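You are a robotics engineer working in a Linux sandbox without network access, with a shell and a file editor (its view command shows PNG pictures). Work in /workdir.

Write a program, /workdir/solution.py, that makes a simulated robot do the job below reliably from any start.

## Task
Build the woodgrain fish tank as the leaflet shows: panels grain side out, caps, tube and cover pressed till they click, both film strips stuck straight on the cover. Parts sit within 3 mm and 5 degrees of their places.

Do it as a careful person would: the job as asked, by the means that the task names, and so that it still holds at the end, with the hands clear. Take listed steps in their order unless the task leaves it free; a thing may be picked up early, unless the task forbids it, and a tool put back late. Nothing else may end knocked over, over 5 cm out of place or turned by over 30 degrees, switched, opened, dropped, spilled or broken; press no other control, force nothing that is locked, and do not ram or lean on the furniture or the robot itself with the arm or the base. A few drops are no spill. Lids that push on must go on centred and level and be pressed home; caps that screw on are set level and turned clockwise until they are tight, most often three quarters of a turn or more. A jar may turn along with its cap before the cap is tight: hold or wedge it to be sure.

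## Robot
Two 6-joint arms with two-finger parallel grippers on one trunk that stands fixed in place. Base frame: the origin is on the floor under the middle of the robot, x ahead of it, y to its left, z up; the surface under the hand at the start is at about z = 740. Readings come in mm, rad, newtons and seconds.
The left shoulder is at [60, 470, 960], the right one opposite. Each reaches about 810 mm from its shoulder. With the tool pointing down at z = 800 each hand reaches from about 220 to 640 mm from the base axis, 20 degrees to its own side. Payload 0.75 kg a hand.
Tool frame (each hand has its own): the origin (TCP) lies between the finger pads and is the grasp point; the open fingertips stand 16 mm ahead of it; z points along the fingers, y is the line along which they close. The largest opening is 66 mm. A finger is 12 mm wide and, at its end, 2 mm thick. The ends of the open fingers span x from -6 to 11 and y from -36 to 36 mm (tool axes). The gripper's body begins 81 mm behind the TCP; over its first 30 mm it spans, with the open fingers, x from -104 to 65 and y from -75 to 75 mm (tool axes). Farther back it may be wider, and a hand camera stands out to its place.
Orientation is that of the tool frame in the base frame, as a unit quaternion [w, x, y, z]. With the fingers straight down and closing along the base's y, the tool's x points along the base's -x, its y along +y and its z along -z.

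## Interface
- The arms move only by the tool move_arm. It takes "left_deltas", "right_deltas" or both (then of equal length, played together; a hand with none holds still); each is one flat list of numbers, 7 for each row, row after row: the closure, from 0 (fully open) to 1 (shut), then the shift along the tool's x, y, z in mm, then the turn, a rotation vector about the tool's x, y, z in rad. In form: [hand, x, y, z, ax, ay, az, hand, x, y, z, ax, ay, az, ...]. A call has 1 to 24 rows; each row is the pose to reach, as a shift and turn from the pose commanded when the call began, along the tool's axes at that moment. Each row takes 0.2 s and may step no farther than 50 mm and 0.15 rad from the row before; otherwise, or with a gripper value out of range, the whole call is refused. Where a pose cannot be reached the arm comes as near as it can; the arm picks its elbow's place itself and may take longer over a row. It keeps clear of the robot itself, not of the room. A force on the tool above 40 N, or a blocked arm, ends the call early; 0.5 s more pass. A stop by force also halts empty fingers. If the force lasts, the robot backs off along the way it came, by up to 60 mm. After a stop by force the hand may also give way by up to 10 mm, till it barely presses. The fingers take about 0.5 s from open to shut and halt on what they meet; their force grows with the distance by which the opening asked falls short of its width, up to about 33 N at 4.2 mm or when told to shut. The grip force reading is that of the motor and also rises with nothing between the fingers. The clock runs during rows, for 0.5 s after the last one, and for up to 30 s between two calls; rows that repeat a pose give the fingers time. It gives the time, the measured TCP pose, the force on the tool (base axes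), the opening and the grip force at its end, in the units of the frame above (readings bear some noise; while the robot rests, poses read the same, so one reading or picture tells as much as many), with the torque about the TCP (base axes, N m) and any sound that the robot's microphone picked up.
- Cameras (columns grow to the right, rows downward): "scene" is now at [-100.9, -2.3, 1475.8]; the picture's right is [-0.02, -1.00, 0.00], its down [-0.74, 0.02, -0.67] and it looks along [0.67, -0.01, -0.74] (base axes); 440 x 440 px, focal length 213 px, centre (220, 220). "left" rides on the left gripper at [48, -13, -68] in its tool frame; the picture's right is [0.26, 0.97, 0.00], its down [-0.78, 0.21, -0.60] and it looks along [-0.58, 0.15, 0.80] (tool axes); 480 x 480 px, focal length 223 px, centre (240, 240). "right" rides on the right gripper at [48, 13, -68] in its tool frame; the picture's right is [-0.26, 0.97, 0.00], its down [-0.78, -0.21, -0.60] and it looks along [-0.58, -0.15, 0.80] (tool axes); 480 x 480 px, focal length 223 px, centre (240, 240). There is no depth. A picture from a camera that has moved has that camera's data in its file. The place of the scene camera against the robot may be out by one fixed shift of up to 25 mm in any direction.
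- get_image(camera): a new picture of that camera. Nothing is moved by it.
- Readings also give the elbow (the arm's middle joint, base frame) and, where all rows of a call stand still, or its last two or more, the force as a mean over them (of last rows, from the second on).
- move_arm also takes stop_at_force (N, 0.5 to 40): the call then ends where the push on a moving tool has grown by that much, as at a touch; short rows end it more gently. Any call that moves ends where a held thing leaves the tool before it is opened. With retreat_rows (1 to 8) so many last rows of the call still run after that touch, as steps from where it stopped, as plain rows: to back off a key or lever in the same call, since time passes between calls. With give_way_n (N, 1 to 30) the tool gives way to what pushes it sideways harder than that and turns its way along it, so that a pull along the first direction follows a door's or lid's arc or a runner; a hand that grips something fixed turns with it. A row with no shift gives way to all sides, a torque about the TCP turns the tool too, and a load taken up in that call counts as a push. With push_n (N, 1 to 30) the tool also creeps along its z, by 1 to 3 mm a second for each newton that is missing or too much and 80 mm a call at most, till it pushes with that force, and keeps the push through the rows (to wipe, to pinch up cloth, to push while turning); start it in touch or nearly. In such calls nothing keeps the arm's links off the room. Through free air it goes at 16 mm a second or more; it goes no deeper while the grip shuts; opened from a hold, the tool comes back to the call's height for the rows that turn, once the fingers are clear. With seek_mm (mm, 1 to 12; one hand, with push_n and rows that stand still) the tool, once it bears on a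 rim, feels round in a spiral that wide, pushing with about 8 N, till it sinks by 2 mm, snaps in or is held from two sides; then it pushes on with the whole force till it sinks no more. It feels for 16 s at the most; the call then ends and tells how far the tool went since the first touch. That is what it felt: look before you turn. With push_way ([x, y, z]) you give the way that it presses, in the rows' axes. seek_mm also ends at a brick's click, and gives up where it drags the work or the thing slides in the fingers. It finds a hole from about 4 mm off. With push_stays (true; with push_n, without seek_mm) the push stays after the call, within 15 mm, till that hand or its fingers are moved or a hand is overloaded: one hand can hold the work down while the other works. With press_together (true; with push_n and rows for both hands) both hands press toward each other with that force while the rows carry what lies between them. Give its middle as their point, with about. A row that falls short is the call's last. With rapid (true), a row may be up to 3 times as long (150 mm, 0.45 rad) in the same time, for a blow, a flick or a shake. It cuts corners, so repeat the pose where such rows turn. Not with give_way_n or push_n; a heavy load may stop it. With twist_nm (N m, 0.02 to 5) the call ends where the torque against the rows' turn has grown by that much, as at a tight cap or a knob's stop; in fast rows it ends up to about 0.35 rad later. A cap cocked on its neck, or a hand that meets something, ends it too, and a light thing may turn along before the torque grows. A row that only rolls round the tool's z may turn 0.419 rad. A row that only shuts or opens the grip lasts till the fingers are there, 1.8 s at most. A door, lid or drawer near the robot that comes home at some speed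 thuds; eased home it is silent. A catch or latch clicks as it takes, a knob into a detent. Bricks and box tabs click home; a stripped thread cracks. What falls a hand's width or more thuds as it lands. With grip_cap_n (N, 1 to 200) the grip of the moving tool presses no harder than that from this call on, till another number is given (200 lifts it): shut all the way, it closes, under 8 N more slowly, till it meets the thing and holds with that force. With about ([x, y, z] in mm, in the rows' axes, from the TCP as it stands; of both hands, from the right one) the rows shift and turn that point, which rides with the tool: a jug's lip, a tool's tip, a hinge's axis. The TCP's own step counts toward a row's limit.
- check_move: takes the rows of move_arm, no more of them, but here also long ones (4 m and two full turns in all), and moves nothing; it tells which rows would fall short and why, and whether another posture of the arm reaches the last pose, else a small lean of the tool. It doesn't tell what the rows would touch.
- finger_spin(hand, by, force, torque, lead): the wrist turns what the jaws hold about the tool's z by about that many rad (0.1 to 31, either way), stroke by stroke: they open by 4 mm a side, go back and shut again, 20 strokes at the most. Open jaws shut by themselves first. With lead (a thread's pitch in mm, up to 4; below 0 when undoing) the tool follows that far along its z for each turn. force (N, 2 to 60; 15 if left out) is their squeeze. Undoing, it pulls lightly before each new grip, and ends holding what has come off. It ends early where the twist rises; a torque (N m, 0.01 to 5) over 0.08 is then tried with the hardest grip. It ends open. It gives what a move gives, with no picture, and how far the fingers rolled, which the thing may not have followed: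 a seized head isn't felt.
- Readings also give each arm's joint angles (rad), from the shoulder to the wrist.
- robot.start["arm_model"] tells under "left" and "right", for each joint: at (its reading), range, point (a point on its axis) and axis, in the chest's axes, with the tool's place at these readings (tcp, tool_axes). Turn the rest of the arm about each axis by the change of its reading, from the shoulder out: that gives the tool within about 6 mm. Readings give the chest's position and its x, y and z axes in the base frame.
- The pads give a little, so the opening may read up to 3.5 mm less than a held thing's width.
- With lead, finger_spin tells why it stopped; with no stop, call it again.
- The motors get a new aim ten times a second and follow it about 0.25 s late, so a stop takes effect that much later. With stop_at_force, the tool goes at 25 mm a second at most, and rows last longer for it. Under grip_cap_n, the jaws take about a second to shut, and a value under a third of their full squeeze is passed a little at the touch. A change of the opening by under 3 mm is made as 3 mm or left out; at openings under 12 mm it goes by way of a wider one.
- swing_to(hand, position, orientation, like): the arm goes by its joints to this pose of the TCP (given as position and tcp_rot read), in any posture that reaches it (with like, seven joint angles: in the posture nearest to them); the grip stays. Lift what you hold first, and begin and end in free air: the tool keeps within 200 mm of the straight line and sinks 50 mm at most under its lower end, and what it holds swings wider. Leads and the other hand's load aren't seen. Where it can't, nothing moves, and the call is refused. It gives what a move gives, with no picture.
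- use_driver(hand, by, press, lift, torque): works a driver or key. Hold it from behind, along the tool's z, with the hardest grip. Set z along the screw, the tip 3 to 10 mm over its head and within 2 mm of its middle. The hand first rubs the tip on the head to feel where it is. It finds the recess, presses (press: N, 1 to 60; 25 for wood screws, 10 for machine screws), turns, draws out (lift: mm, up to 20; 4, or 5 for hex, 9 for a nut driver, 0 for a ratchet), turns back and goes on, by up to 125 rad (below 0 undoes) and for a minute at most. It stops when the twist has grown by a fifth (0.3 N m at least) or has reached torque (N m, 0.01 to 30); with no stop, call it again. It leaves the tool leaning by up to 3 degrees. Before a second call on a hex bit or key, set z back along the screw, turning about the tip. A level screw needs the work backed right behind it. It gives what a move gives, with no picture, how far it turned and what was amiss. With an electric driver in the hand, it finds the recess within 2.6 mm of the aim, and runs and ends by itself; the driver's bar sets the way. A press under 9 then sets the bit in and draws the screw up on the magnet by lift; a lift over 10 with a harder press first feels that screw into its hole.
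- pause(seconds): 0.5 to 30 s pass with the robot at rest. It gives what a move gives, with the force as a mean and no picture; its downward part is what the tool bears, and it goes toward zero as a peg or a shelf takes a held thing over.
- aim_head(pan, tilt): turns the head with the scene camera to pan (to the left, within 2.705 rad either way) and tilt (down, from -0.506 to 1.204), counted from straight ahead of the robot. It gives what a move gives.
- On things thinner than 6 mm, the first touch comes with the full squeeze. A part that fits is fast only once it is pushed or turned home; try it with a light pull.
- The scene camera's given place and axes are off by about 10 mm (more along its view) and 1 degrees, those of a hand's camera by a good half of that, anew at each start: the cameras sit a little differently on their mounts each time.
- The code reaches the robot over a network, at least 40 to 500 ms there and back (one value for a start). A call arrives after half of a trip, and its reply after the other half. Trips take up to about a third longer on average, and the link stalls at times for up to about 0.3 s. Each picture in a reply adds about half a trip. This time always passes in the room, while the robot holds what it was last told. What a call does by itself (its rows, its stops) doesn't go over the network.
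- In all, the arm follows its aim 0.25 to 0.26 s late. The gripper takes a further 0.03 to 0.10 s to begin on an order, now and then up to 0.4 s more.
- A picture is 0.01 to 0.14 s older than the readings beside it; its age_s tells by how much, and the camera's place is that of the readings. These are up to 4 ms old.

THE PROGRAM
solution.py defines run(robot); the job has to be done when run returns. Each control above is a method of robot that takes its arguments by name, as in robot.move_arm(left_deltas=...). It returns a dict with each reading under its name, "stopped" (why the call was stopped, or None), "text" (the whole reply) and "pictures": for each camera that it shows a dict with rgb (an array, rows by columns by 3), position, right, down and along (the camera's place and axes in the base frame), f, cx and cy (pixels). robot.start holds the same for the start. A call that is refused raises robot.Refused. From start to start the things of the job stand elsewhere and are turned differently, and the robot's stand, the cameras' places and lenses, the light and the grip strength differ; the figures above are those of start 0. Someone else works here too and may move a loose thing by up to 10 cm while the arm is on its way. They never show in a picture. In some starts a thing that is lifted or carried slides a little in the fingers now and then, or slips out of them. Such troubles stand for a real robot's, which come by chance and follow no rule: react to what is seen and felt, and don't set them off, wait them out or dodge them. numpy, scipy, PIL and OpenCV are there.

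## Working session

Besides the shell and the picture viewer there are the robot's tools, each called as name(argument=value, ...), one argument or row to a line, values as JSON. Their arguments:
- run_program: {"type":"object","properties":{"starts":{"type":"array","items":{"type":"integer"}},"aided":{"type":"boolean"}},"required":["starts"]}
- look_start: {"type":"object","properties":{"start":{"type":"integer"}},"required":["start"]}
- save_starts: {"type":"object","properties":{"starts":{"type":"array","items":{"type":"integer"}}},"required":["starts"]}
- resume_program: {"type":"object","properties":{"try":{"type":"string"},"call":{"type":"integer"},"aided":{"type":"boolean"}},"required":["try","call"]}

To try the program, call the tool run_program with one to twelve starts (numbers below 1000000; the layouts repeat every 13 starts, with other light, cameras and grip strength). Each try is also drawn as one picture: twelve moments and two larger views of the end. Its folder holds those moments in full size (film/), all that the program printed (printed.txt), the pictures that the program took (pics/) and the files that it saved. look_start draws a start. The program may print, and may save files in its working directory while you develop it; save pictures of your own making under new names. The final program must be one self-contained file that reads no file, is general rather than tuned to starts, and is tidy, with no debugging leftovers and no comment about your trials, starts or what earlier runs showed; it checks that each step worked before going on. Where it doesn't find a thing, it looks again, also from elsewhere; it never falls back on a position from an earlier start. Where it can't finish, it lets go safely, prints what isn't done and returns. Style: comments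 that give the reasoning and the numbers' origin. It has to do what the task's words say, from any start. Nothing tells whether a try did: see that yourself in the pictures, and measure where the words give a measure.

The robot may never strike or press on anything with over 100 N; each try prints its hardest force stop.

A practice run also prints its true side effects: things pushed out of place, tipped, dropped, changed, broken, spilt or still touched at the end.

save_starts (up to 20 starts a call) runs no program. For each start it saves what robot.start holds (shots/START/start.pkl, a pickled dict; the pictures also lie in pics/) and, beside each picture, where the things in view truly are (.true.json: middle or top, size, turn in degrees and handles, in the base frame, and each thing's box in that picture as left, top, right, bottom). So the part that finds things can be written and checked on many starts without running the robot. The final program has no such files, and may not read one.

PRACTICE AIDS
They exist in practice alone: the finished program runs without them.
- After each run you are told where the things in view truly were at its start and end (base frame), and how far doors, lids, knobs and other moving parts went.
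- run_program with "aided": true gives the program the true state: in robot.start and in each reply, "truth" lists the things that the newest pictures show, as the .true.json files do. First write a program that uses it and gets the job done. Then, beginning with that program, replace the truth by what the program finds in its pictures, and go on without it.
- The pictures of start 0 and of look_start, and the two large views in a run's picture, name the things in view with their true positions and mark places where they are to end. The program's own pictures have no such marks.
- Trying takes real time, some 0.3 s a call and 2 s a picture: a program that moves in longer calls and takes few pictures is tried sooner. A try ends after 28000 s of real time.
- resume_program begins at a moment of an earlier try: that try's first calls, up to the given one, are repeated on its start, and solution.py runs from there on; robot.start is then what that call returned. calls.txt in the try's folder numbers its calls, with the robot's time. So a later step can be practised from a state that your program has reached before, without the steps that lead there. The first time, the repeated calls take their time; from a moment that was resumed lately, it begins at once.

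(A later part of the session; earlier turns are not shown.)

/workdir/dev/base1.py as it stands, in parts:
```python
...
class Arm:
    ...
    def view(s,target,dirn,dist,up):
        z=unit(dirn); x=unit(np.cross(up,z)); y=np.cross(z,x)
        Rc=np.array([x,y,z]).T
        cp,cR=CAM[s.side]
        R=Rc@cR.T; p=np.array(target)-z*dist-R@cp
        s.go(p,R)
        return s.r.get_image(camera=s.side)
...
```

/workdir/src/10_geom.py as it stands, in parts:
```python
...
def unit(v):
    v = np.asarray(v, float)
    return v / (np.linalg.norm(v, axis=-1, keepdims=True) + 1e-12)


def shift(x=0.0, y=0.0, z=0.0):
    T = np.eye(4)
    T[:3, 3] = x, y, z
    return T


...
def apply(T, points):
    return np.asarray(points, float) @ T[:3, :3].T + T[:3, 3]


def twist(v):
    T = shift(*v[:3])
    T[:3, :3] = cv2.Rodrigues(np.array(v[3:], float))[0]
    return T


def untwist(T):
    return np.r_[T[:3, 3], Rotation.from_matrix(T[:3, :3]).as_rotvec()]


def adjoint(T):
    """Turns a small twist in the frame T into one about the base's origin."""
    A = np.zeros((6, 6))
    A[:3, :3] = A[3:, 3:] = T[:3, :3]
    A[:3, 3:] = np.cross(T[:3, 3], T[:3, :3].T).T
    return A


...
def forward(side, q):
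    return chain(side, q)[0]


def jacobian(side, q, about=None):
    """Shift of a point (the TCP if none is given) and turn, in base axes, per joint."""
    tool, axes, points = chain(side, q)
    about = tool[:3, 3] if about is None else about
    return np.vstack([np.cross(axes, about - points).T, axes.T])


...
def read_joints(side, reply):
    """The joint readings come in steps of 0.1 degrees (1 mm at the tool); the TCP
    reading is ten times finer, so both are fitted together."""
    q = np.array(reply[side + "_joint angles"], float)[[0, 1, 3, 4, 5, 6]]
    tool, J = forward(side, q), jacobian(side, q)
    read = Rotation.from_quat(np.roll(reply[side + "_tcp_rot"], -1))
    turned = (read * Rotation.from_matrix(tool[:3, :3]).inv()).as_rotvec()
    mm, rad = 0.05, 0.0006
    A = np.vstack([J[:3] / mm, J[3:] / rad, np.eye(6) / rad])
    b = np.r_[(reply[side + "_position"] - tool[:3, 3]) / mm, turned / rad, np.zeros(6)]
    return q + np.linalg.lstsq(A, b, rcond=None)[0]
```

```bash
cd /workdir; cat > src/20_shapes.py <<'E'
# ----------------------------------------------------------------------------
# Shapes: every thing is a few convex pieces, which serve both to predict its
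# edges in a picture and to keep the hands off it.
# ----------------------------------------------------------------------------

# Typical RGB of each surface. Only the ratios across an edge are used, so
# brightness and colour cast drop out.
COLOURS = {
    "table": (185, 150, 105), "mat": (145, 180, 140), "mat edge": (105, 85, 55), "dark": (72, 68, 66),
    "shade": (30, 32, 28), "grain": (205, 135, 80), "grain side": (105, 65, 30), "pale": (240, 225, 185),
    "pale side": (140, 125, 95), "wood": (125, 90, 60), "white": (215, 210, 200), "silver": (175, 180, 175),
    "gold": (130, 100, 25), "unknown": (128, 128, 128),
}
COLOUR = {name: i for i, name in enumerate(COLOURS)}


class Piece:
    """A convex solid. `paint` is a colour's name or gives one for a face's normal."""

    def __init__(self, points, paint, creases=False, edges=True, glass=False):
        hull = ConvexHull(np.asarray(points, float))
        planes, face = np.unique(hull.equations.round(4) + 0.0, axis=0, return_inverse=True)
        self.points = hull.points[hull.vertices]
        self.normals, self.offsets = planes[:, :3], planes[:, 3]
        self.colours = np.array([COLOUR[paint(n) if callable(paint) else paint] for n in self.normals])
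        self.creases, self.glass = creases, glass
        found = [(*np.delete(hull.simplices[i], k), face[i], face[j])
                 for i, others in enumerate(hull.neighbors) for k, j in enumerate(others)
                 if edges and not glass and i < j and face[i] != face[j]]
        found = np.array(found, int).reshape(-1, 4)
        self.ends, self.faces = hull.points[found[:, :2]], found[:, 2:]


def box(xs, ys, zs, paint, bevel=0.0, **options):
    corners = np.array(list(itertools.product(xs, ys, zs)), float)
    if bevel:
        inward = bevel * np.sign(corners.mean(0) - corners)
        corners = np.vstack([corners + inward * (1 - axis) for axis in np.eye(3)])
    return Piece(corners, paint, **options)


def lathe(profile, paint, frame=np.eye(4), sides=20, **options):
    """A solid of revolution about z from (radius, height) pairs."""
    angles = np.arange(sides) * 2 * np.pi / sides
    points = [(r * np.cos(a), r * np.sin(a), z) for r, z in profile for a in angles]
    return Piece(apply(frame, points), paint, **options)


def span(half, middle=0.0):
    return middle - half, middle + half


def lit(top, side):
    """The light comes from above, so upright faces are darker."""
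    return lambda normal: top if normal[2] > 0.5 else side


BLACK = lit("dark", "shade")


E
cat > src/30_vision.py <<'E'
# ----------------------------------------------------------------------------
# One Kalman filter holds all that is uncertain: the errors of the arms'
# readings, the cameras' mounts and the pose of each thing on what carries it.
# Pictures update it through the things' edges. So whatever one picture shows
# together is known well against each other, whatever the readings' errors are.
# ----------------------------------------------------------------------------

class Node:
    """A frame that rides on its parent, with six states for the error of its pose."""

    size = 6

    def __init__(self, world, name, parent=None, local=np.eye(4), pieces=()):
        self.world, self.name, self.parent, self.pieces = world, name, parent, list(pieces)
        self.local = local.copy()
        self.states = world.enrol(self)

    @property
    def pose(self):
        return self.local if self.parent is None else self.parent.pose @ self.local

    def gain(self):
        """The frame's twist in the base for a change of each state."""
        G = np.zeros((6, len(self.world.cov))) if self.parent is None else self.parent.gain()
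        G[:, self.states] = adjoint(self.pose)[:, :self.size]
        return G

    def nudge(self, change):
        self.local = self.local @ twist(change)

    def doubt(self, sigmas):
        """It may have moved by about so much (mm and degrees, in its own axes)."""
        self.world.cov[self.states, self.states] += np.diag((np.array(sigmas) * [1, 1, 1, DEG, DEG, DEG]) ** 2)

    def put(self, parent, local, sigmas):
        """Starts anew from a pose on a parent."""
        self.parent, self.local = parent, local.copy()
        self.world.cov[self.states, :] = self.world.cov[:, self.states] = 0
        self.doubt(sigmas)

    def hand_to(self, parent):
        """Changes the carrier, keeping the pose and all that is known of it."""
        F = np.eye(len(self.world.cov))
        F[self.states] = np.linalg.solve(adjoint(self.pose), self.gain() - parent.gain())
        self.parent, self.local = parent, inv(parent.pose) @ self.pose
        self.world.cov = F @ self.world.cov @ F.T

    def rides_on(self, other):
        return self is other or (self.parent is not None and self.parent.rides_on(other))


class Fixture(Node):
    """A frame whose pose on its parent is known exactly."""

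    size = 0

    def nudge(self, change):
        pass


class Tool(Node):
    """The true tool frame: the read joint angles plus errors in three groups.

    Six fixed offsets, four sags in proportion to the weight's lever about a
    joint, and six loose angles (play, load) that are renewed as the arm moves."""

    size = 16
    LOOSE = np.array([3, 3, 4, 6, 6, 8]) * 1e-3

    def __init__(self, world, side):
        super().__init__(world, side + " hand")
        self.side, self.joints, self.local = side, np.zeros(6), np.zeros(self.size)
        world.cov[self.states, self.states] = np.diag(np.r_[np.full(6, 0.04), np.full(4, 0.02), self.LOOSE] ** 2)

    def basis(self, q):
        levers = -jacobian(self.side, q, apply(forward(self.side, q), [0, 0, -110]))[2]
        return np.hstack([np.eye(6), np.diag(levers / [1, 500, 300, 100, 100, 1])[:, 1:5], np.eye(6)])

    def error(self, q):
        return self.basis(q) @ self.local

    @property
    def pose(self):
        return forward(self.side, self.joints + self.error(self.joints))

    def gain(self):
        G = np.zeros((6, len(self.world.cov)))
        true = self.joints + self.error(self.joints)
        G[:, self.states] = jacobian(self.side, true, np.zeros(3)) @ self.basis(self.joints)
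        return G

    def nudge(self, change):
        self.local = self.local + change

    def loosen(self, share):
        """Lets so much of what is known of each loose angle lapse."""
        loose = np.arange(self.states.stop - 6, self.states.stop)
        keep = np.sqrt(1 - np.clip(share, 0, 1)) * np.ones(6)
        cov = self.world.cov
        cov[loose, :] *= keep[:, None]
        cov[:, loose] *= keep
        cov[loose, loose] += (1 - keep ** 2) * self.LOOSE ** 2
        self.local = self.local * np.r_[np.ones(self.size - 6), keep]

    def moved_to(self, q):
        self.loosen(1 - np.exp(-np.abs(q - self.joints).max() / 0.5))
        self.joints = q


class View:
    """A picture and the camera's node."""

    def __init__(self, picture, camera):
        self.camera, self.f = camera, picture["f"]
        self.centre = np.array([picture["cx"], picture["cy"]]) - 0.5
        self.image = cv2.GaussianBlur(picture["rgb"].astype(np.float32), (0, 0), 0.6)
        self.size = len(self.image)

    def pixels(self, points):
        """Pixels of points given in the camera's frame."""
        return points[..., :2] / np.maximum(points[..., 2:], 1e-3) * self.f + self.centre

    def rays(self, pixels):
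        flat = (pixels - self.centre) / self.f
        return np.concatenate([flat, np.ones_like(flat[..., :1])], -1)

    def inside(self, pixels, border=3):
        return ((pixels > border) & (pixels < self.size - 1 - border)).all(-1)

    def colours(self, pixels):
        grid = pixels.astype(np.float32)
        return cv2.remap(self.image, grid[..., 0], grid[..., 1], cv2.INTER_LINEAR, borderMode=cv2.BORDER_REPLICATE)


# Log RGB to brightness and two hues. The hues weigh more, as shadows leave them alone.
OPPONENT = np.array([[1 / 3, 1 / 3, 1 / 3], [2.5, -2.5, 0], [0.75, 0.75, -1.5]])


def tone(rgb):
    return np.log(np.asarray(rgb, np.float32) + 12) @ OPPONENT.T


TONES = tone(list(COLOURS.values()))


def cast(view, placed, pixels):
    """Depth and colour of the first piece on the ray of each pixel."""
    rays = view.rays(pixels)
    depth, colour = np.full(len(rays), np.inf), np.full(len(rays), COLOUR["table"])
    for piece, T in placed:
        corners = apply(T, piece.points)
        if piece.glass or corners[:, 2].max() < 5:
            continue
        near = np.arange(len(rays))
        if corners[:, 2].min() > 5:
            spots = view.pixels(corners)
            (left, top), (right, bottom) = spots.min(0), spots.max(0)
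            u, v = pixels.T
            near = np.flatnonzero((u >= left) & (u <= right) & (v >= top) & (v <= bottom))
        if not len(near):
            continue
        normals = piece.normals @ T[:3, :3].T
        slope = rays[near] @ normals.T + 1e-12
        reach = (normals @ T[:3, 3] - piece.offsets) / slope
        entries = np.where(slope < 0, reach, -np.inf)
        enter, leave = entries.max(1), np.where(slope > 0, reach, np.inf).min(1)
        hit = (enter < leave) & (enter > 0) & (enter < depth[near])
        depth[near[hit]] = enter[hit]
        colour[near[hit]] = piece.colours[entries[hit].argmax(1)]
    return depth, colour


class Marks:
    """Points on the edges that a view should show, with the change of tone across each."""

    def __init__(self, view, bodies, others, spacing):
        to_camera = inv(view.camera.pose)
        frames = {body: to_camera @ body.pose for body in [*bodies, *others]}
        ends, owner = [np.zeros((0, 2, 3))], [np.zeros(0, int)]
        for i, body in enumerate(bodies):
            eye = inv(frames[body])[:3, 3]
            for piece in body.pieces:
                front = (piece.normals @ eye + piece.offsets > 0)[piece.faces]
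                shown = front.any(1) if piece.creases else front[:, 0] != front[:, 1]
                ends.append(apply(frames[body], piece.ends[shown]))
                owner.append(np.full(shown.sum(), i))
        ends, owner = np.concatenate(ends), np.concatenate(owner)

        # Walk along the edges in fine steps and keep a point every `spacing` pixels.
        way = ends[:, 1] - ends[:, 0]
        counts = np.ceil(np.linalg.norm(way, axis=1) / 0.6).astype(int)
        edge = np.repeat(np.arange(len(ends)), counts)
        step = way[edge] / counts[edge, None]
        points = ends[edge, 0] + step * (np.arange(len(edge)) - (np.cumsum(counts) - counts)[edge] + 0.5)[:, None]
        pixels = view.pixels(points)
        along = view.pixels(points + step) - pixels
        length = np.linalg.norm(along, axis=1) * (view.inside(pixels) & (points[:, 2] > 15))
        keep = np.flatnonzero(np.diff(np.cumsum(length) // spacing, prepend=0))
        points, pixels, along, owner = points[keep], pixels[keep], unit(along[keep]), owner[edge[keep]]
        across = along[:, ::-1] * [1, -1]

        # An edge counts where nothing hides it and no second edge runs right beside it.
        probes = pixels + np.array([-1.6, -0.15, 0, 0.15, 1.6])[:, None, None] * across
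        placed = [(piece, T) for body, T in frames.items() for piece in body.pieces]
        depth, colour = (a.reshape(5, -1) for a in cast(view, placed, probes.reshape(-1, 2)))
        change = TONES[colour[3]] - TONES[colour[1]]
        keep = ((depth[2] > points[:, 2] - 0.7) & (colour[0] == colour[1]) & (colour[3] == colour[4])
                & (np.linalg.norm(change, axis=1) > 0.35) & (colour != COLOUR["unknown"]).all(0))
        self.view, self.bodies = view, bodies
        self.points, self.pixels, self.along, self.across, self.owner, self.change = (
            a[keep] for a in (points, pixels, along, across, owner, change))

    def slopes(self):
        """Pixels across the edge for a change of each state."""
        camera = self.view.camera
        pose, (x, y, z) = camera.pose, self.points.T
        a, b = self.across.T
        push = np.stack([a, b, -(a * x + b * y) / z], 1) * (self.view.f / z)[:, None] @ pose[:3, :3].T
        wrench = np.hstack([push, np.cross(apply(pose, self.points), push)])
        base = camera.gain()
        H = np.zeros((len(wrench), base.shape[1]))
        for i, body in enumerate(self.bodies):
            H[self.owner == i] = wrench[self.owner == i] @ (body.gain() - base)
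        return H

    def matches(self, reach):
        """For each pixel within `reach` across each edge: the exact place of a step
        of tone that peaks there, and how well (0 to 1) it suits the expected one."""
        steps = np.arange(-reach - 2, reach + 3)
        line = self.pixels[:, None] + steps[:, None] * self.across[:, None]
        rgb = sum(self.view.colours(line + k * self.along[:, None]) for k in (-1.3, 0, 1.3)) / 3
        way, size = unit(self.change), np.linalg.norm(self.change, axis=1)[:, None]
        level = (rgb * (way @ OPPONENT / (rgb.mean(1) + 12))[:, None]).sum(2)
        slope = level[:, 2:] - level[:, :-2]
        before, here, after = slope[:, :-2], slope[:, 1:-1], slope[:, 2:]
        place = steps[2:-2] + 0.5 * (after - before) / np.maximum(2 * here - before - after, 1e-6)
        tones = tone(rgb)
        jump = tones[:, 4:] - tones[:, :-4]
        rise = (jump * way[:, None]).sum(2)
        likeness = rise / (np.linalg.norm(jump, axis=2) + 1e-6)
        quality = np.clip((rise - 0.1) / (0.35 * size), 0, 1) * np.clip((likeness - 0.3) / 0.4, 0, 1)
        peak = (here > before) & (here >= after) & (here > 0.03) & self.view.inside(line[:, 2:-2], 1)
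        return np.where(peak, place, 0), quality * peak


class World:
    def __init__(self):
        self.nodes, self.cov = [], np.zeros((0, 0))
        self.random = np.random.default_rng(0)

    def enrol(self, node):
        self.nodes.append(node)
        self.cov = np.pad(self.cov, (0, node.size))
        return slice(len(self.cov) - node.size, len(self.cov))

    def save(self):
        return self.cov.copy(), [(node.parent, node.local) for node in self.nodes]

    def restore(self, saved):
        self.cov = saved[0].copy()
        for node, (parent, local) in zip(self.nodes, saved[1]):
            node.parent, node.local = parent, local

    def nudge(self, change):
        for node in self.nodes:
            node.nudge(change[node.states])

    def marks(self, view, bodies, spacing=4.0):
        return Marks(view, bodies, [node for node in self.nodes if node.pieces], spacing)

    def search(self, marks, H, reach):
        """The change of the states that lays most edges on suitable steps of tone.

        A cloud of guesses from the filter's own spread is drawn ever tighter round
        the best ones, on scores that are blurred ever less."""
        values, vectors = np.linalg.eigh(self.cov)
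        root = vectors * np.sqrt(np.maximum(values, 0))
        U, S, Vt = np.linalg.svd(H @ root, full_matrices=False)
        count = int(np.clip((S > np.sqrt(len(H))).sum(), 1, 8))
        modes, spread = U[:, :count] * S[:count], S[:count] / np.sqrt(len(H))
        quality = marks.matches(reach)[1]
        rows = np.arange(len(H))
        guesses = self.random.normal(size=(1500, count)) * np.linspace(0, 1.6, 1500)[:, None] ** 0.5
        for blur in np.geomspace(max(spread[0] / 2.5, 1.5), 1.0, 7):
            ramp = np.arange(-int(2.5 * blur), int(2.5 * blur) + 1)
            scores = ndimage.grey_dilation(np.log(quality + 1e-4), structure=-0.5 * (ramp[None] / blur) ** 2)
            scores = np.pad(np.exp(scores), ((0, 0), (1, 1)))
            at = np.clip(np.rint(guesses @ modes.T).astype(int) + reach + 1, 0, 2 * reach + 2)
            total = scores[rows, at].mean(1) - 0.003 * (guesses ** 2).sum(1)
            best = guesses[np.argsort(-total)[:30]]
            jitter = self.random.normal(size=(600, count)) * np.minimum(blur / spread / np.sqrt(count), 0.6)
            guesses = np.vstack([best, np.tile(best, (20, 1)) + jitter])
        return root @ Vt[:count].T @ best[0]

    def fit(self, view, bodies, search=True):
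        """Updates the filter from the edges of these bodies. Gives each one's support:
        the share of its expected edge points that the picture shows, and their number."""
        moved = np.zeros(len(self.cov))
        identity = np.eye(len(moved))
        information = 0 * identity
        if search:
            marks = self.marks(view, bodies, 6.0)
            if len(marks.owner) > 5:
                H = marks.slopes()
                spread = np.sqrt(np.percentile(((H @ self.cov) * H).sum(1), 80))
                if spread > 1.5:
                    moved = self.search(marks, H, int(np.clip(3 * spread, 8, 60)))
                    self.nudge(moved)
        for widths in ((3.0, 2.5, 2.0, 1.5), (1.5, 1.2, 1.0, 0.8), (0.8, 0.7)):
            marks = self.marks(view, bodies)
            if not len(marks.owner):
                return {body: (0.0, 0) for body in bodies}
            H = marks.slopes()
            place, quality = marks.matches(int(3 * widths[0]) + 1)
            change = 0 * moved
            for width in widths:
                miss = place - (H @ change)[:, None]
                pull = quality * np.exp(-0.5 * (miss / width) ** 2)
                total = pull.sum(1)
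                # Errors along an edge go together, so a point counts as if it were
                # 1.2 pixels off, not the 0.2 that its own noise would give.
                weight = total / (total + 0.2) / max(1.2, width) ** 2
                target = (pull * place).sum(1) / (total + 1e-9) + H @ moved
                information = H.T @ (H * weight[:, None])
                change = np.linalg.solve(identity + self.cov @ information, self.cov @ (H.T @ (weight * target))) - moved
            self.nudge(change)
            moved = moved + change
        cov = np.linalg.solve(identity + self.cov @ information, self.cov)
        self.cov = (cov + cov.T) / 2
        return self.support(view, bodies)

    def support(self, view, bodies, within=1.2):
        marks = self.marks(view, bodies)
        if not len(marks.owner):
            return {body: (0.0, 0) for body in bodies}
        place, quality = marks.matches(int(within) + 1)
        found = ((np.abs(place) < within) & (quality > 0.3)).any(1)
        counts = np.bincount(marks.owner, minlength=len(bodies))
        shares = np.bincount(marks.owner, found, len(bodies)) / np.maximum(counts, 1)
        return {body: (shares[i], counts[i]) for i, body in enumerate(bodies)}


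E
cat > dev/lib.py <<'E'
import pickle,glob,sys,time,os
for _f in sorted(glob.glob('/workdir/src/[1-3]*.py')): exec(open(_f).read())
np.set_printoptions(precision=2, suppress=True, linewidth=170)
def campose(p):
    T=np.eye(4); T[:3,:3]=Rotation.from_matrix(np.array([p['right'],p['down'],p['along']]).T).as_matrix(); T[:3,3]=p['position']; return T
NOM={'left':twist([47.5,-12.6,-68,*(np.array([-31.2,-24.0,72.37])*DEG)]),'right':twist([47.6,12.6,-68,*(np.array([-25.66,-33.38,100.8])*DEG)])}
def load(r): return pickle.load(open(glob.glob(f'/workdir/runs/{r}*/log.pkl')[0],'rb'))
def show6(T): return untwist(T)*[1,1,1,1/DEG,1/DEG,1/DEG]
def overlay(world,view,rgb,bodies,scale=2,crop=None,gamma=.7,flip=True,spacing=None,text=''):
    m=world.marks(view,bodies,spacing or max(6./scale,1))
    im=(255*(rgb[...,::-1]/255.)**gamma).astype(np.uint8)
    n=len(im); px=m.pixels.copy()
    if flip: im=im[::-1,::-1]; px=n-1-px
    x0=y0=0
    if crop:
        x0,y0,w=crop; x0=int(np.clip(x0-w//2,0,n-w)); y0=int(np.clip(y0-w//2,0,n-w)); im=im[y0:y0+w,x0:x0+w]
    im=cv2.resize(np.ascontiguousarray(im),None,fx=scale,fy=scale,interpolation=cv2.INTER_CUBIC)
    if len(px):
        pl,q=m.matches(2); ok=((abs(pl)<1.2)&(q>.3)).any(1)
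        for p,o in zip((px-[x0,y0]+.5)*scale-.5,ok):
            cv2.circle(im,(int(round(p[0])),int(round(p[1]))),1 if scale>1.2 else 0,(0,255,255) if o else (0,0,255),-1)
    cv2.putText(im,text,(4,14),0,.5,(255,255,0),1)
    return im
def sheet(ims,cols,name='a'):
    h=max(i.shape[0] for i in ims); w=max(i.shape[1] for i in ims)
    ims=[np.pad(i,((0,h-i.shape[0]),(0,w-i.shape[1]),(0,0))) for i in ims]
    while len(ims)%cols: ims.append(np.zeros_like(ims[0]))
    cv2.imwrite(f'/workdir/v/{name}.png',np.vstack([np.hstack(ims[i:i+cols]) for i in range(0,len(ims),cols)]))
E
cat > t.py <<'E'
exec(open('dev/lib.py').read())
# mean silhouettes of the open fingers + enlarged pictures with a grid
L=load('008_start10')
ims=[]
for i in (0,2,4):
    im=(255*(L[i]['pic']['rgb'][::-1,::-1,::-1]/255.)**.5).astype('u1')[:320]
    im=cv2.resize(im,None,fx=2,fy=2,interpolation=cv2.INTER_CUBIC)
    ims.append(im)
L=load('005_start10')
A=np.array([l['pic']['rgb'].mean(2) for l in L[41:91]]).mean(0)[::-1,::-1][:320]
ims.append(cv2.resize(np.dstack([np.clip(A*2,0,255).astype('u1')]*3),None,fx=2,fy=2,interpolation=cv2.INTER_CUBIC))
sheet(ims,2)
E
python3 t.py
```

```text
(no output)
```

View /workdir/v/a.png

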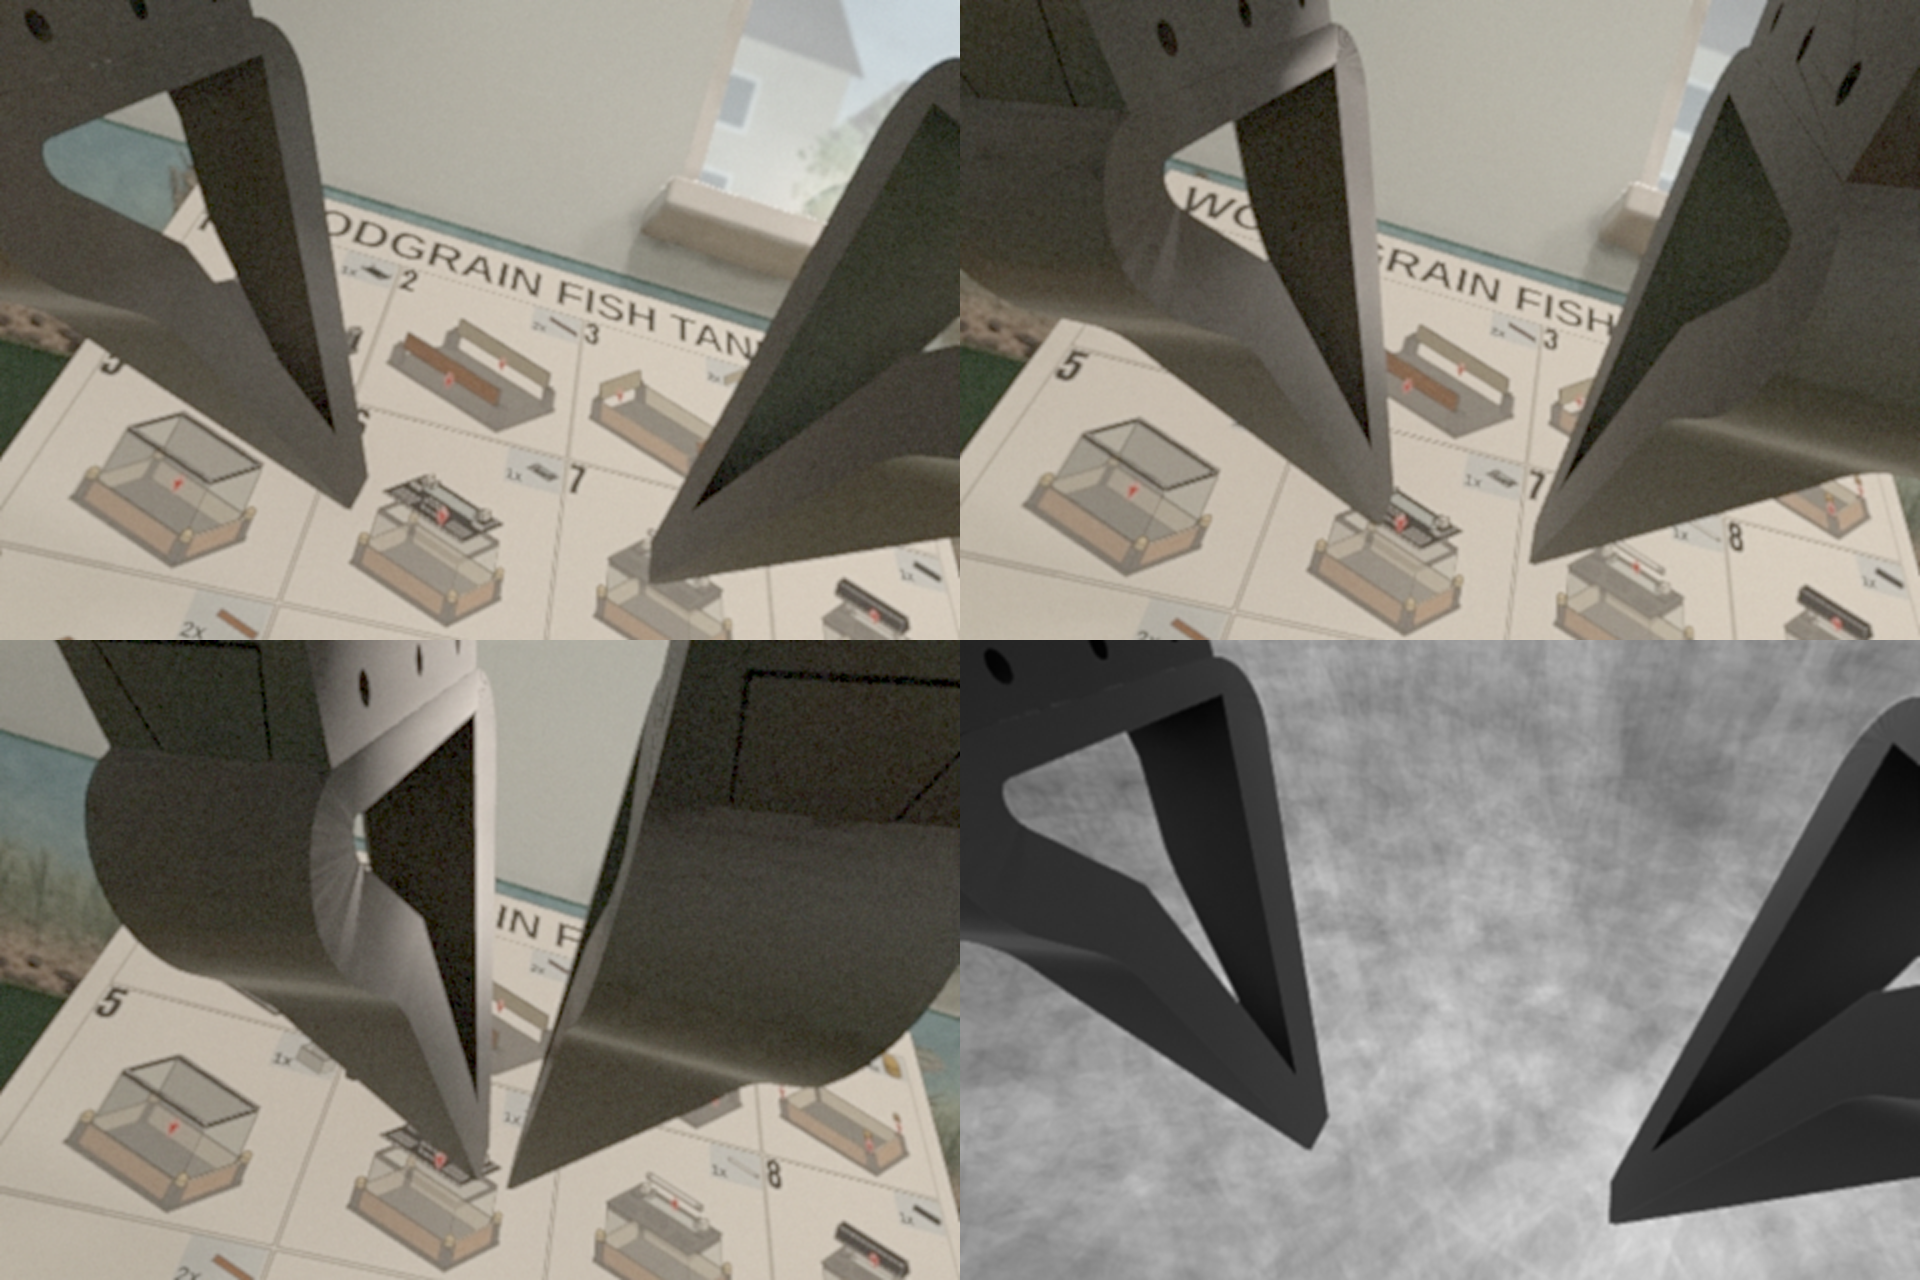

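```bash
cd /workdir; cat > t.py <<'E'
exec(open('dev/lib.py').read())
from scipy.optimize import least_squares
O={'tipf':[(1,66,349,509),(1,33,415,522),(1,6,478,538),(-1,66,650,582),(-1,33,573,562),(-1,6,508,548)],
'tipb':[(1,66,367,477),(1,33,433,490),(1,6,489,505),(-1,66,652,542),(-1,33,577,522)],
'wtop':[(1,66,262,55),(1,33,375,65),(1,6,475,75),(-1,66,935,103),(-1,33,770,92)],
'wtip':[(1,66,333,433),(1,33,410,446),(1,6,476,456),(-1,66,696,510),(-1,33,605,485)],
'basef':[(1,33,170,107),(1,6,330,130),(-1,33,885,180),(-1,6,650,165)],
'baseb':[(1,66,252,17),(1,33,372,22),(1,6,476,32),(-1,33,792,47)],
'kinko':[(1,33,125,322),(1,6,225,335),(-1,33,890,472),(-1,6,760,443)],
'kinki':[(1,66,160,320),(1,33,290,342),(1,6,398,360),(-1,66,895,458),(-1,33,712,422),(-1,6,570,390)],
}
def res(x):
    C=inv(NOM['left']@twist(x[:6])); r=[x[:3]/3,x[3:6]/.008]
    for k,(n,o) in enumerate(O.items()):
        X=x[6+3*k:9+3*k]
        for s,w,u,v in o:
            c=apply(C,[X[0],s*(X[1]+w/2),X[2]]); r.append((c[:2]/c[2]*223.1+240-(480-np.array([u,v])/2))/(1 if 'kink' not in n else 4))
    return np.concatenate(r)
s=least_squares(res,np.zeros(6+3*len(O)))
print(show6(NOM['left']@twist(s.x[:6])),s.x[3:6]/DEG,np.abs(s.fun).max())
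for k,n in enumerate(O): print(n,s.x[6+3*k:9+3*k])
E
python3 t.py
```

```text
[ 47.5   -9.49 -68.   -31.12 -23.97  71.96] [ 0.04  0.11 -0.4 ] 3.4532663001118564
tipf [ 1.84  0.62 17.23]
tipb [-7.67  0.27 17.19]
wtop [-23.75   7.46 -53.77]
wtip [-5.22  2.69 -0.81]
basef [ 12.3    8.25 -57.35]
baseb [-24.89   7.88 -57.32]
kinko [ 15.74  22.48 -38.43]
kinki [ 11.93   6.51 -36.6 ]
```

```bash
cd /workdir; cat >> dev/lib.py <<'E'
from scipy.spatial import cKDTree
def measure(world,view,bodies,within=1.5,spacing=3.):
    m=world.marks(view,bodies,spacing)
    if not len(m.owner): return m,np.zeros(0),np.zeros(0,bool)
    pl,q=m.matches(int(within)+1); sc=q*np.exp(-.5*(pl/within)**2)*(abs(pl)<within); k=sc.argmax(1); i=np.arange(len(k))
    return m,pl[i,k],(q[i,k]>.3)&(sc[i,k]>0)
def shape_slopes(world,view,bodies,m,variants,delta):
    """pixel shift of each mark per mm of each parameter; variants[k] = {body: pieces}"""
    K=np.zeros((len(m.owner),len(variants)))
    C=inv(view.camera.pose)
    for k,var in enumerate(variants):
        for i,b in enumerate(bodies):
            if b not in var: continue
            sel=np.flatnonzero(m.owner==i)
            if not len(sel): continue
            E=apply(C@b.pose,np.concatenate([p.ends for p in var[b]])); E0=apply(C@b.pose,np.concatenate([p.ends for p in b.pieces]))
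            def near(E,X,dirs=None):
                d=E[:,1]-E[:,0]; t=np.clip(((X[:,None]-E[:,0])*d).sum(2)/(d*d).sum(1),0,1); Q=E[:,0]+t[...,None]*d
                D=np.linalg.norm(Q-X[:,None],axis=2)
                if dirs is not None: D=D+5*(1-abs(dirs@unit(d).T))
                j=D.argmin(1); return Q[np.arange(len(X)),j],unit(d[j])
            _,dirs=near(E0,m.points[sel]); Q,_=near(E,m.points[sel],dirs)
            K[sel,k]=((view.pixels(Q)-m.pixels[sel])*m.across[sel]).sum(1)/delta
    return K
E
cat > dev/fingers.py <<'E'
exec(open('/workdir/dev/lib.py').read())
P=dict(xf=4.,xb=-5.5,t=1.5,y0=.2,xbb=-25.,ybb=7.3,xk=16.,yk=21.,zt=16.)
def finger(P,s):
    g=P
    blade=[(g['xf'],g['y0'],g['zt']),(g['xb'],g['y0'],g['zt']),(g['xf'],g['t'],g['zt']),(g['xb'],g['t'],g['zt']),(g['xbb'],g['ybb'],-50),(g['xbb'],25,-50),(g['xk'],6.2,-38),(g['xk'],g['yk'],-38)]
    root=[(x,y,z) for x,z in ((16,-35),(25,-45),(25,-56),(-30,-47),(-30,-90),(17,-90)) for y in (5,29)]
    return [Piece(np.array(blade)*[1,s,1],'shade'),Piece(np.array(root)*[1,s,1],'unknown',edges=False)]
groups=[]
for s in range(33):
    st=pickle.load(open(f'/workdir/shots/{s}/start.pkl','rb'))
    for side in SIDE:
        g=[(st['pictures'][side],st[side+'_width'])]
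        if side=='left' and s in (0,2,10):
            L=load({0:'004',2:'008_start2',10:'008_start10'}[s]); g+=[(l['pic'],l['read']['left_width']) for l in L[:5]]
        groups.append((s,side,g))
names=[n for n in P if n!='zt']
for it in range(4):
    A=np.eye(len(names))/25; b=np.zeros(len(names)); M=[]; ims=[]; S=[]
    for s,side,g in groups:
        w=World(); cam=Node(w,'cam',None,NOM[side]); cam.doubt([4,4,4,.5,.5,.5]); P0=w.cov.copy()
        F=[Fixture(w,'f',None,np.eye(4),finger(P,k)) for k in (1,-1)]
        if s==0 and side=='left': VV=[[finger({**P,n:P[n]+.2},k) for k in (1,-1)] for n in names]
        var=[dict(zip(F,v)) for v in VV]
        def setw(x): F[0].local=shift(y=x/2); F[1].local=shift(y=-x/2)
        for p,wd in g: setw(wd); sup=w.fit(View(p,cam),F)
        S.append(min(v[0] for v in sup.values()))
        H=[];K=[];r=[]
        for p,wd in g:
            setw(wd); v=View(p,cam); m,d,ok=measure(w,v,F,3 if it<2 else 1.5)
            H.append(m.slopes()[ok]); K.append(shape_slopes(w,v,F,m,var,.2)[ok]); r.append(d[ok])
            if s in (10,0) : ims.append(overlay(w,v,p['rgb'],F,1,spacing=3))
        H,K,r=map(np.concatenate,(H,K,r)); mv=untwist(inv(NOM[side])@cam.local)
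        Si=np.linalg.inv(H@P0@H.T+np.eye(len(r))); A+=K.T@Si@K; b+=K.T@Si@(r+H@mv)
        M.append(np.r_[cam.local[:3,3]-NOM[side][:3,3],mv[3:]/DEG,r.std()])
    d=np.linalg.solve(A,b)
    for n,x in zip(names,d): P[n]+=x
    M=np.array(M); print({k:round(float(v),2) for k,v in P.items()},M.mean(0),M.std(0),np.sort(S)[:5])
print(np.sqrt(np.diag(np.linalg.inv(A)))); print(M[:8])
sheet(ims[:12],4)
E
time python3 dev/fingers.py
```

```text
{'xf': 8.18, 'xb': 0.55, 't': 0.33, 'y0': -0.17, 'xbb': -22.34, 'ybb': 6.28, 'xk': 19.56, 'yk': 22.3, 'zt': 16.0} [-3.2  -0.51 -3.58 -0.35  0.26  0.04  1.03] [3.89 3.32 4.55 0.47 0.91 0.57 0.13] [0.   0.04 0.09 0.16 0.27]
{'xf': 8.31, 'xb': 0.82, 't': -0.07, 'y0': -0.14, 'xbb': -22.33, 'ybb': 6.01, 'xk': 19.55, 'yk': 22.35, 'zt': 16.0} [ 0.16 -0.23 -2.26 -0.1   0.09 -0.04  0.45] [4.03 3.44 4.36 0.32 0.44 0.37 0.1 ] [0.04 0.1  0.46 0.47 0.49]
{'xf': 8.39, 'xb': 1.23, 't': 0.08, 'y0': -0.71, 'xbb': -22.1, 'ybb': 5.96, 'xk': 19.54, 'yk': 22.56, 'zt': 16.0} [-0.   -0.14 -2.23  0.05  0.06 -0.03  0.23] [4.07 3.38 4.39 0.32 0.42 0.35 0.05] [0.05 0.09 0.35 0.45 0.48]
{'xf': 8.41, 'xb': 1.31, 't': -0.04, 'y0': -0.48, 'xbb': -22.34, 'ybb': 6.02, 'xk': 19.54, 'yk': 22.86, 'zt': 16.0} [-0.17 -0.27 -1.38 -0.08  0.1  -0.03  0.28] [4.03 3.37 4.3  0.32 0.44 0.36 0.05] [0.04 0.05 0.47 0.47 0.49]
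[0.09 0.14 0.15 0.05 0.12 0.05 0.02 0.07]
[[-0.64  4.08 -2.42 -0.19 -0.07 -0.16  0.4 ]
 [-6.83  2.12  4.75 -0.53 -0.3   0.26  0.31]
 [-6.89 -1.19  2.99 -0.26 -0.37  0.06  0.33]
 [ 1.35 -1.81 -2.41 -0.52 -0.15  0.4   0.22]
 [-2.19  0.71  3.05  0.64  0.03 -0.22  0.41]
 [-2.97  0.79  0.86  0.07  0.91  0.02  0.27]
 [ 6.3   2.57 -7.83  0.32  0.08 -0.02  0.24]
 [ 5.58  2.68 -1.25 -0.   -0.18  0.45  0.34]]
real	0m8.954s
user	0m17.170s
sys	0m0.232s
```

```bash
cd /workdir; export OMP_NUM_THREADS=1 OPENBLAS_NUM_THREADS=1; sed -i "s/^P=dict.*/P=dict(xf=8.4,xb=0.,y0=0.,xbb=-22.3,ybb=6.,xk=19.5,yk=22.5,zt=17.)/; s/g\['t'\]/g['y0']+.3/g; s/^names=.*/names=list(P)/; s/range(4):/range(8):/" dev/fingers.py; sed -i "1i import os; os.environ['OPENBLAS_NUM_THREADS']='1'" dev/lib.py; time python3 dev/fingers.py | tail -13 | head -5; python3 -c "
import cv2; im=cv2.imread('v/a.png'); cv2.imwrite('v/a.png',__import__('numpy').vstack([im[:330],im[480:810],im[960:1290]]))"
```

```text
{'xf': 10.06, 'xb': -0.22, 'y0': 0.12, 'xbb': -21.86, 'ybb': 5.95, 'xk': 19.71, 'yk': 23.25, 'zt': 11.62} [ 0.08 -0.23 -1.71 -0.02  0.05 -0.03  0.24] [4.38 3.38 4.44 0.3  0.4  0.36 0.06] [0.15 0.41 0.46 0.51 0.52]
{'xf': 10.12, 'xb': -0.16, 'y0': 0.11, 'xbb': -21.8, 'ybb': 5.94, 'xk': 19.75, 'yk': 23.26, 'zt': 11.62} [ 0.15 -0.23 -1.76 -0.02  0.05 -0.03  0.23] [4.38 3.39 4.44 0.3  0.4  0.36 0.06] [0.15 0.41 0.46 0.49 0.53]
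{'xf': 10.17, 'xb': -0.11, 'y0': 0.12, 'xbb': -21.74, 'ybb': 5.94, 'xk': 19.8, 'yk': 23.26, 'zt': 11.6} [ 0.2  -0.23 -1.76 -0.02  0.05 -0.03  0.23] [4.38 3.38 4.44 0.3  0.4  0.36 0.06] [0.15 0.41 0.46 0.49 0.52]
{'xf': 10.21, 'xb': -0.07, 'y0': 0.11, 'xbb': -21.7, 'ybb': 5.94, 'xk': 19.84, 'yk': 23.26, 'zt': 11.62} [ 0.29 -0.2  -1.9  -0.02  0.05 -0.03  0.24] [4.3  3.36 4.4  0.3  0.4  0.37 0.06] [0.15 0.37 0.41 0.46 0.48]
[0.1  0.11 0.03 0.11 0.05 0.03 0.07 0.16]
real	0m18.590s
user	0m18.465s
sys	0m0.116s
```

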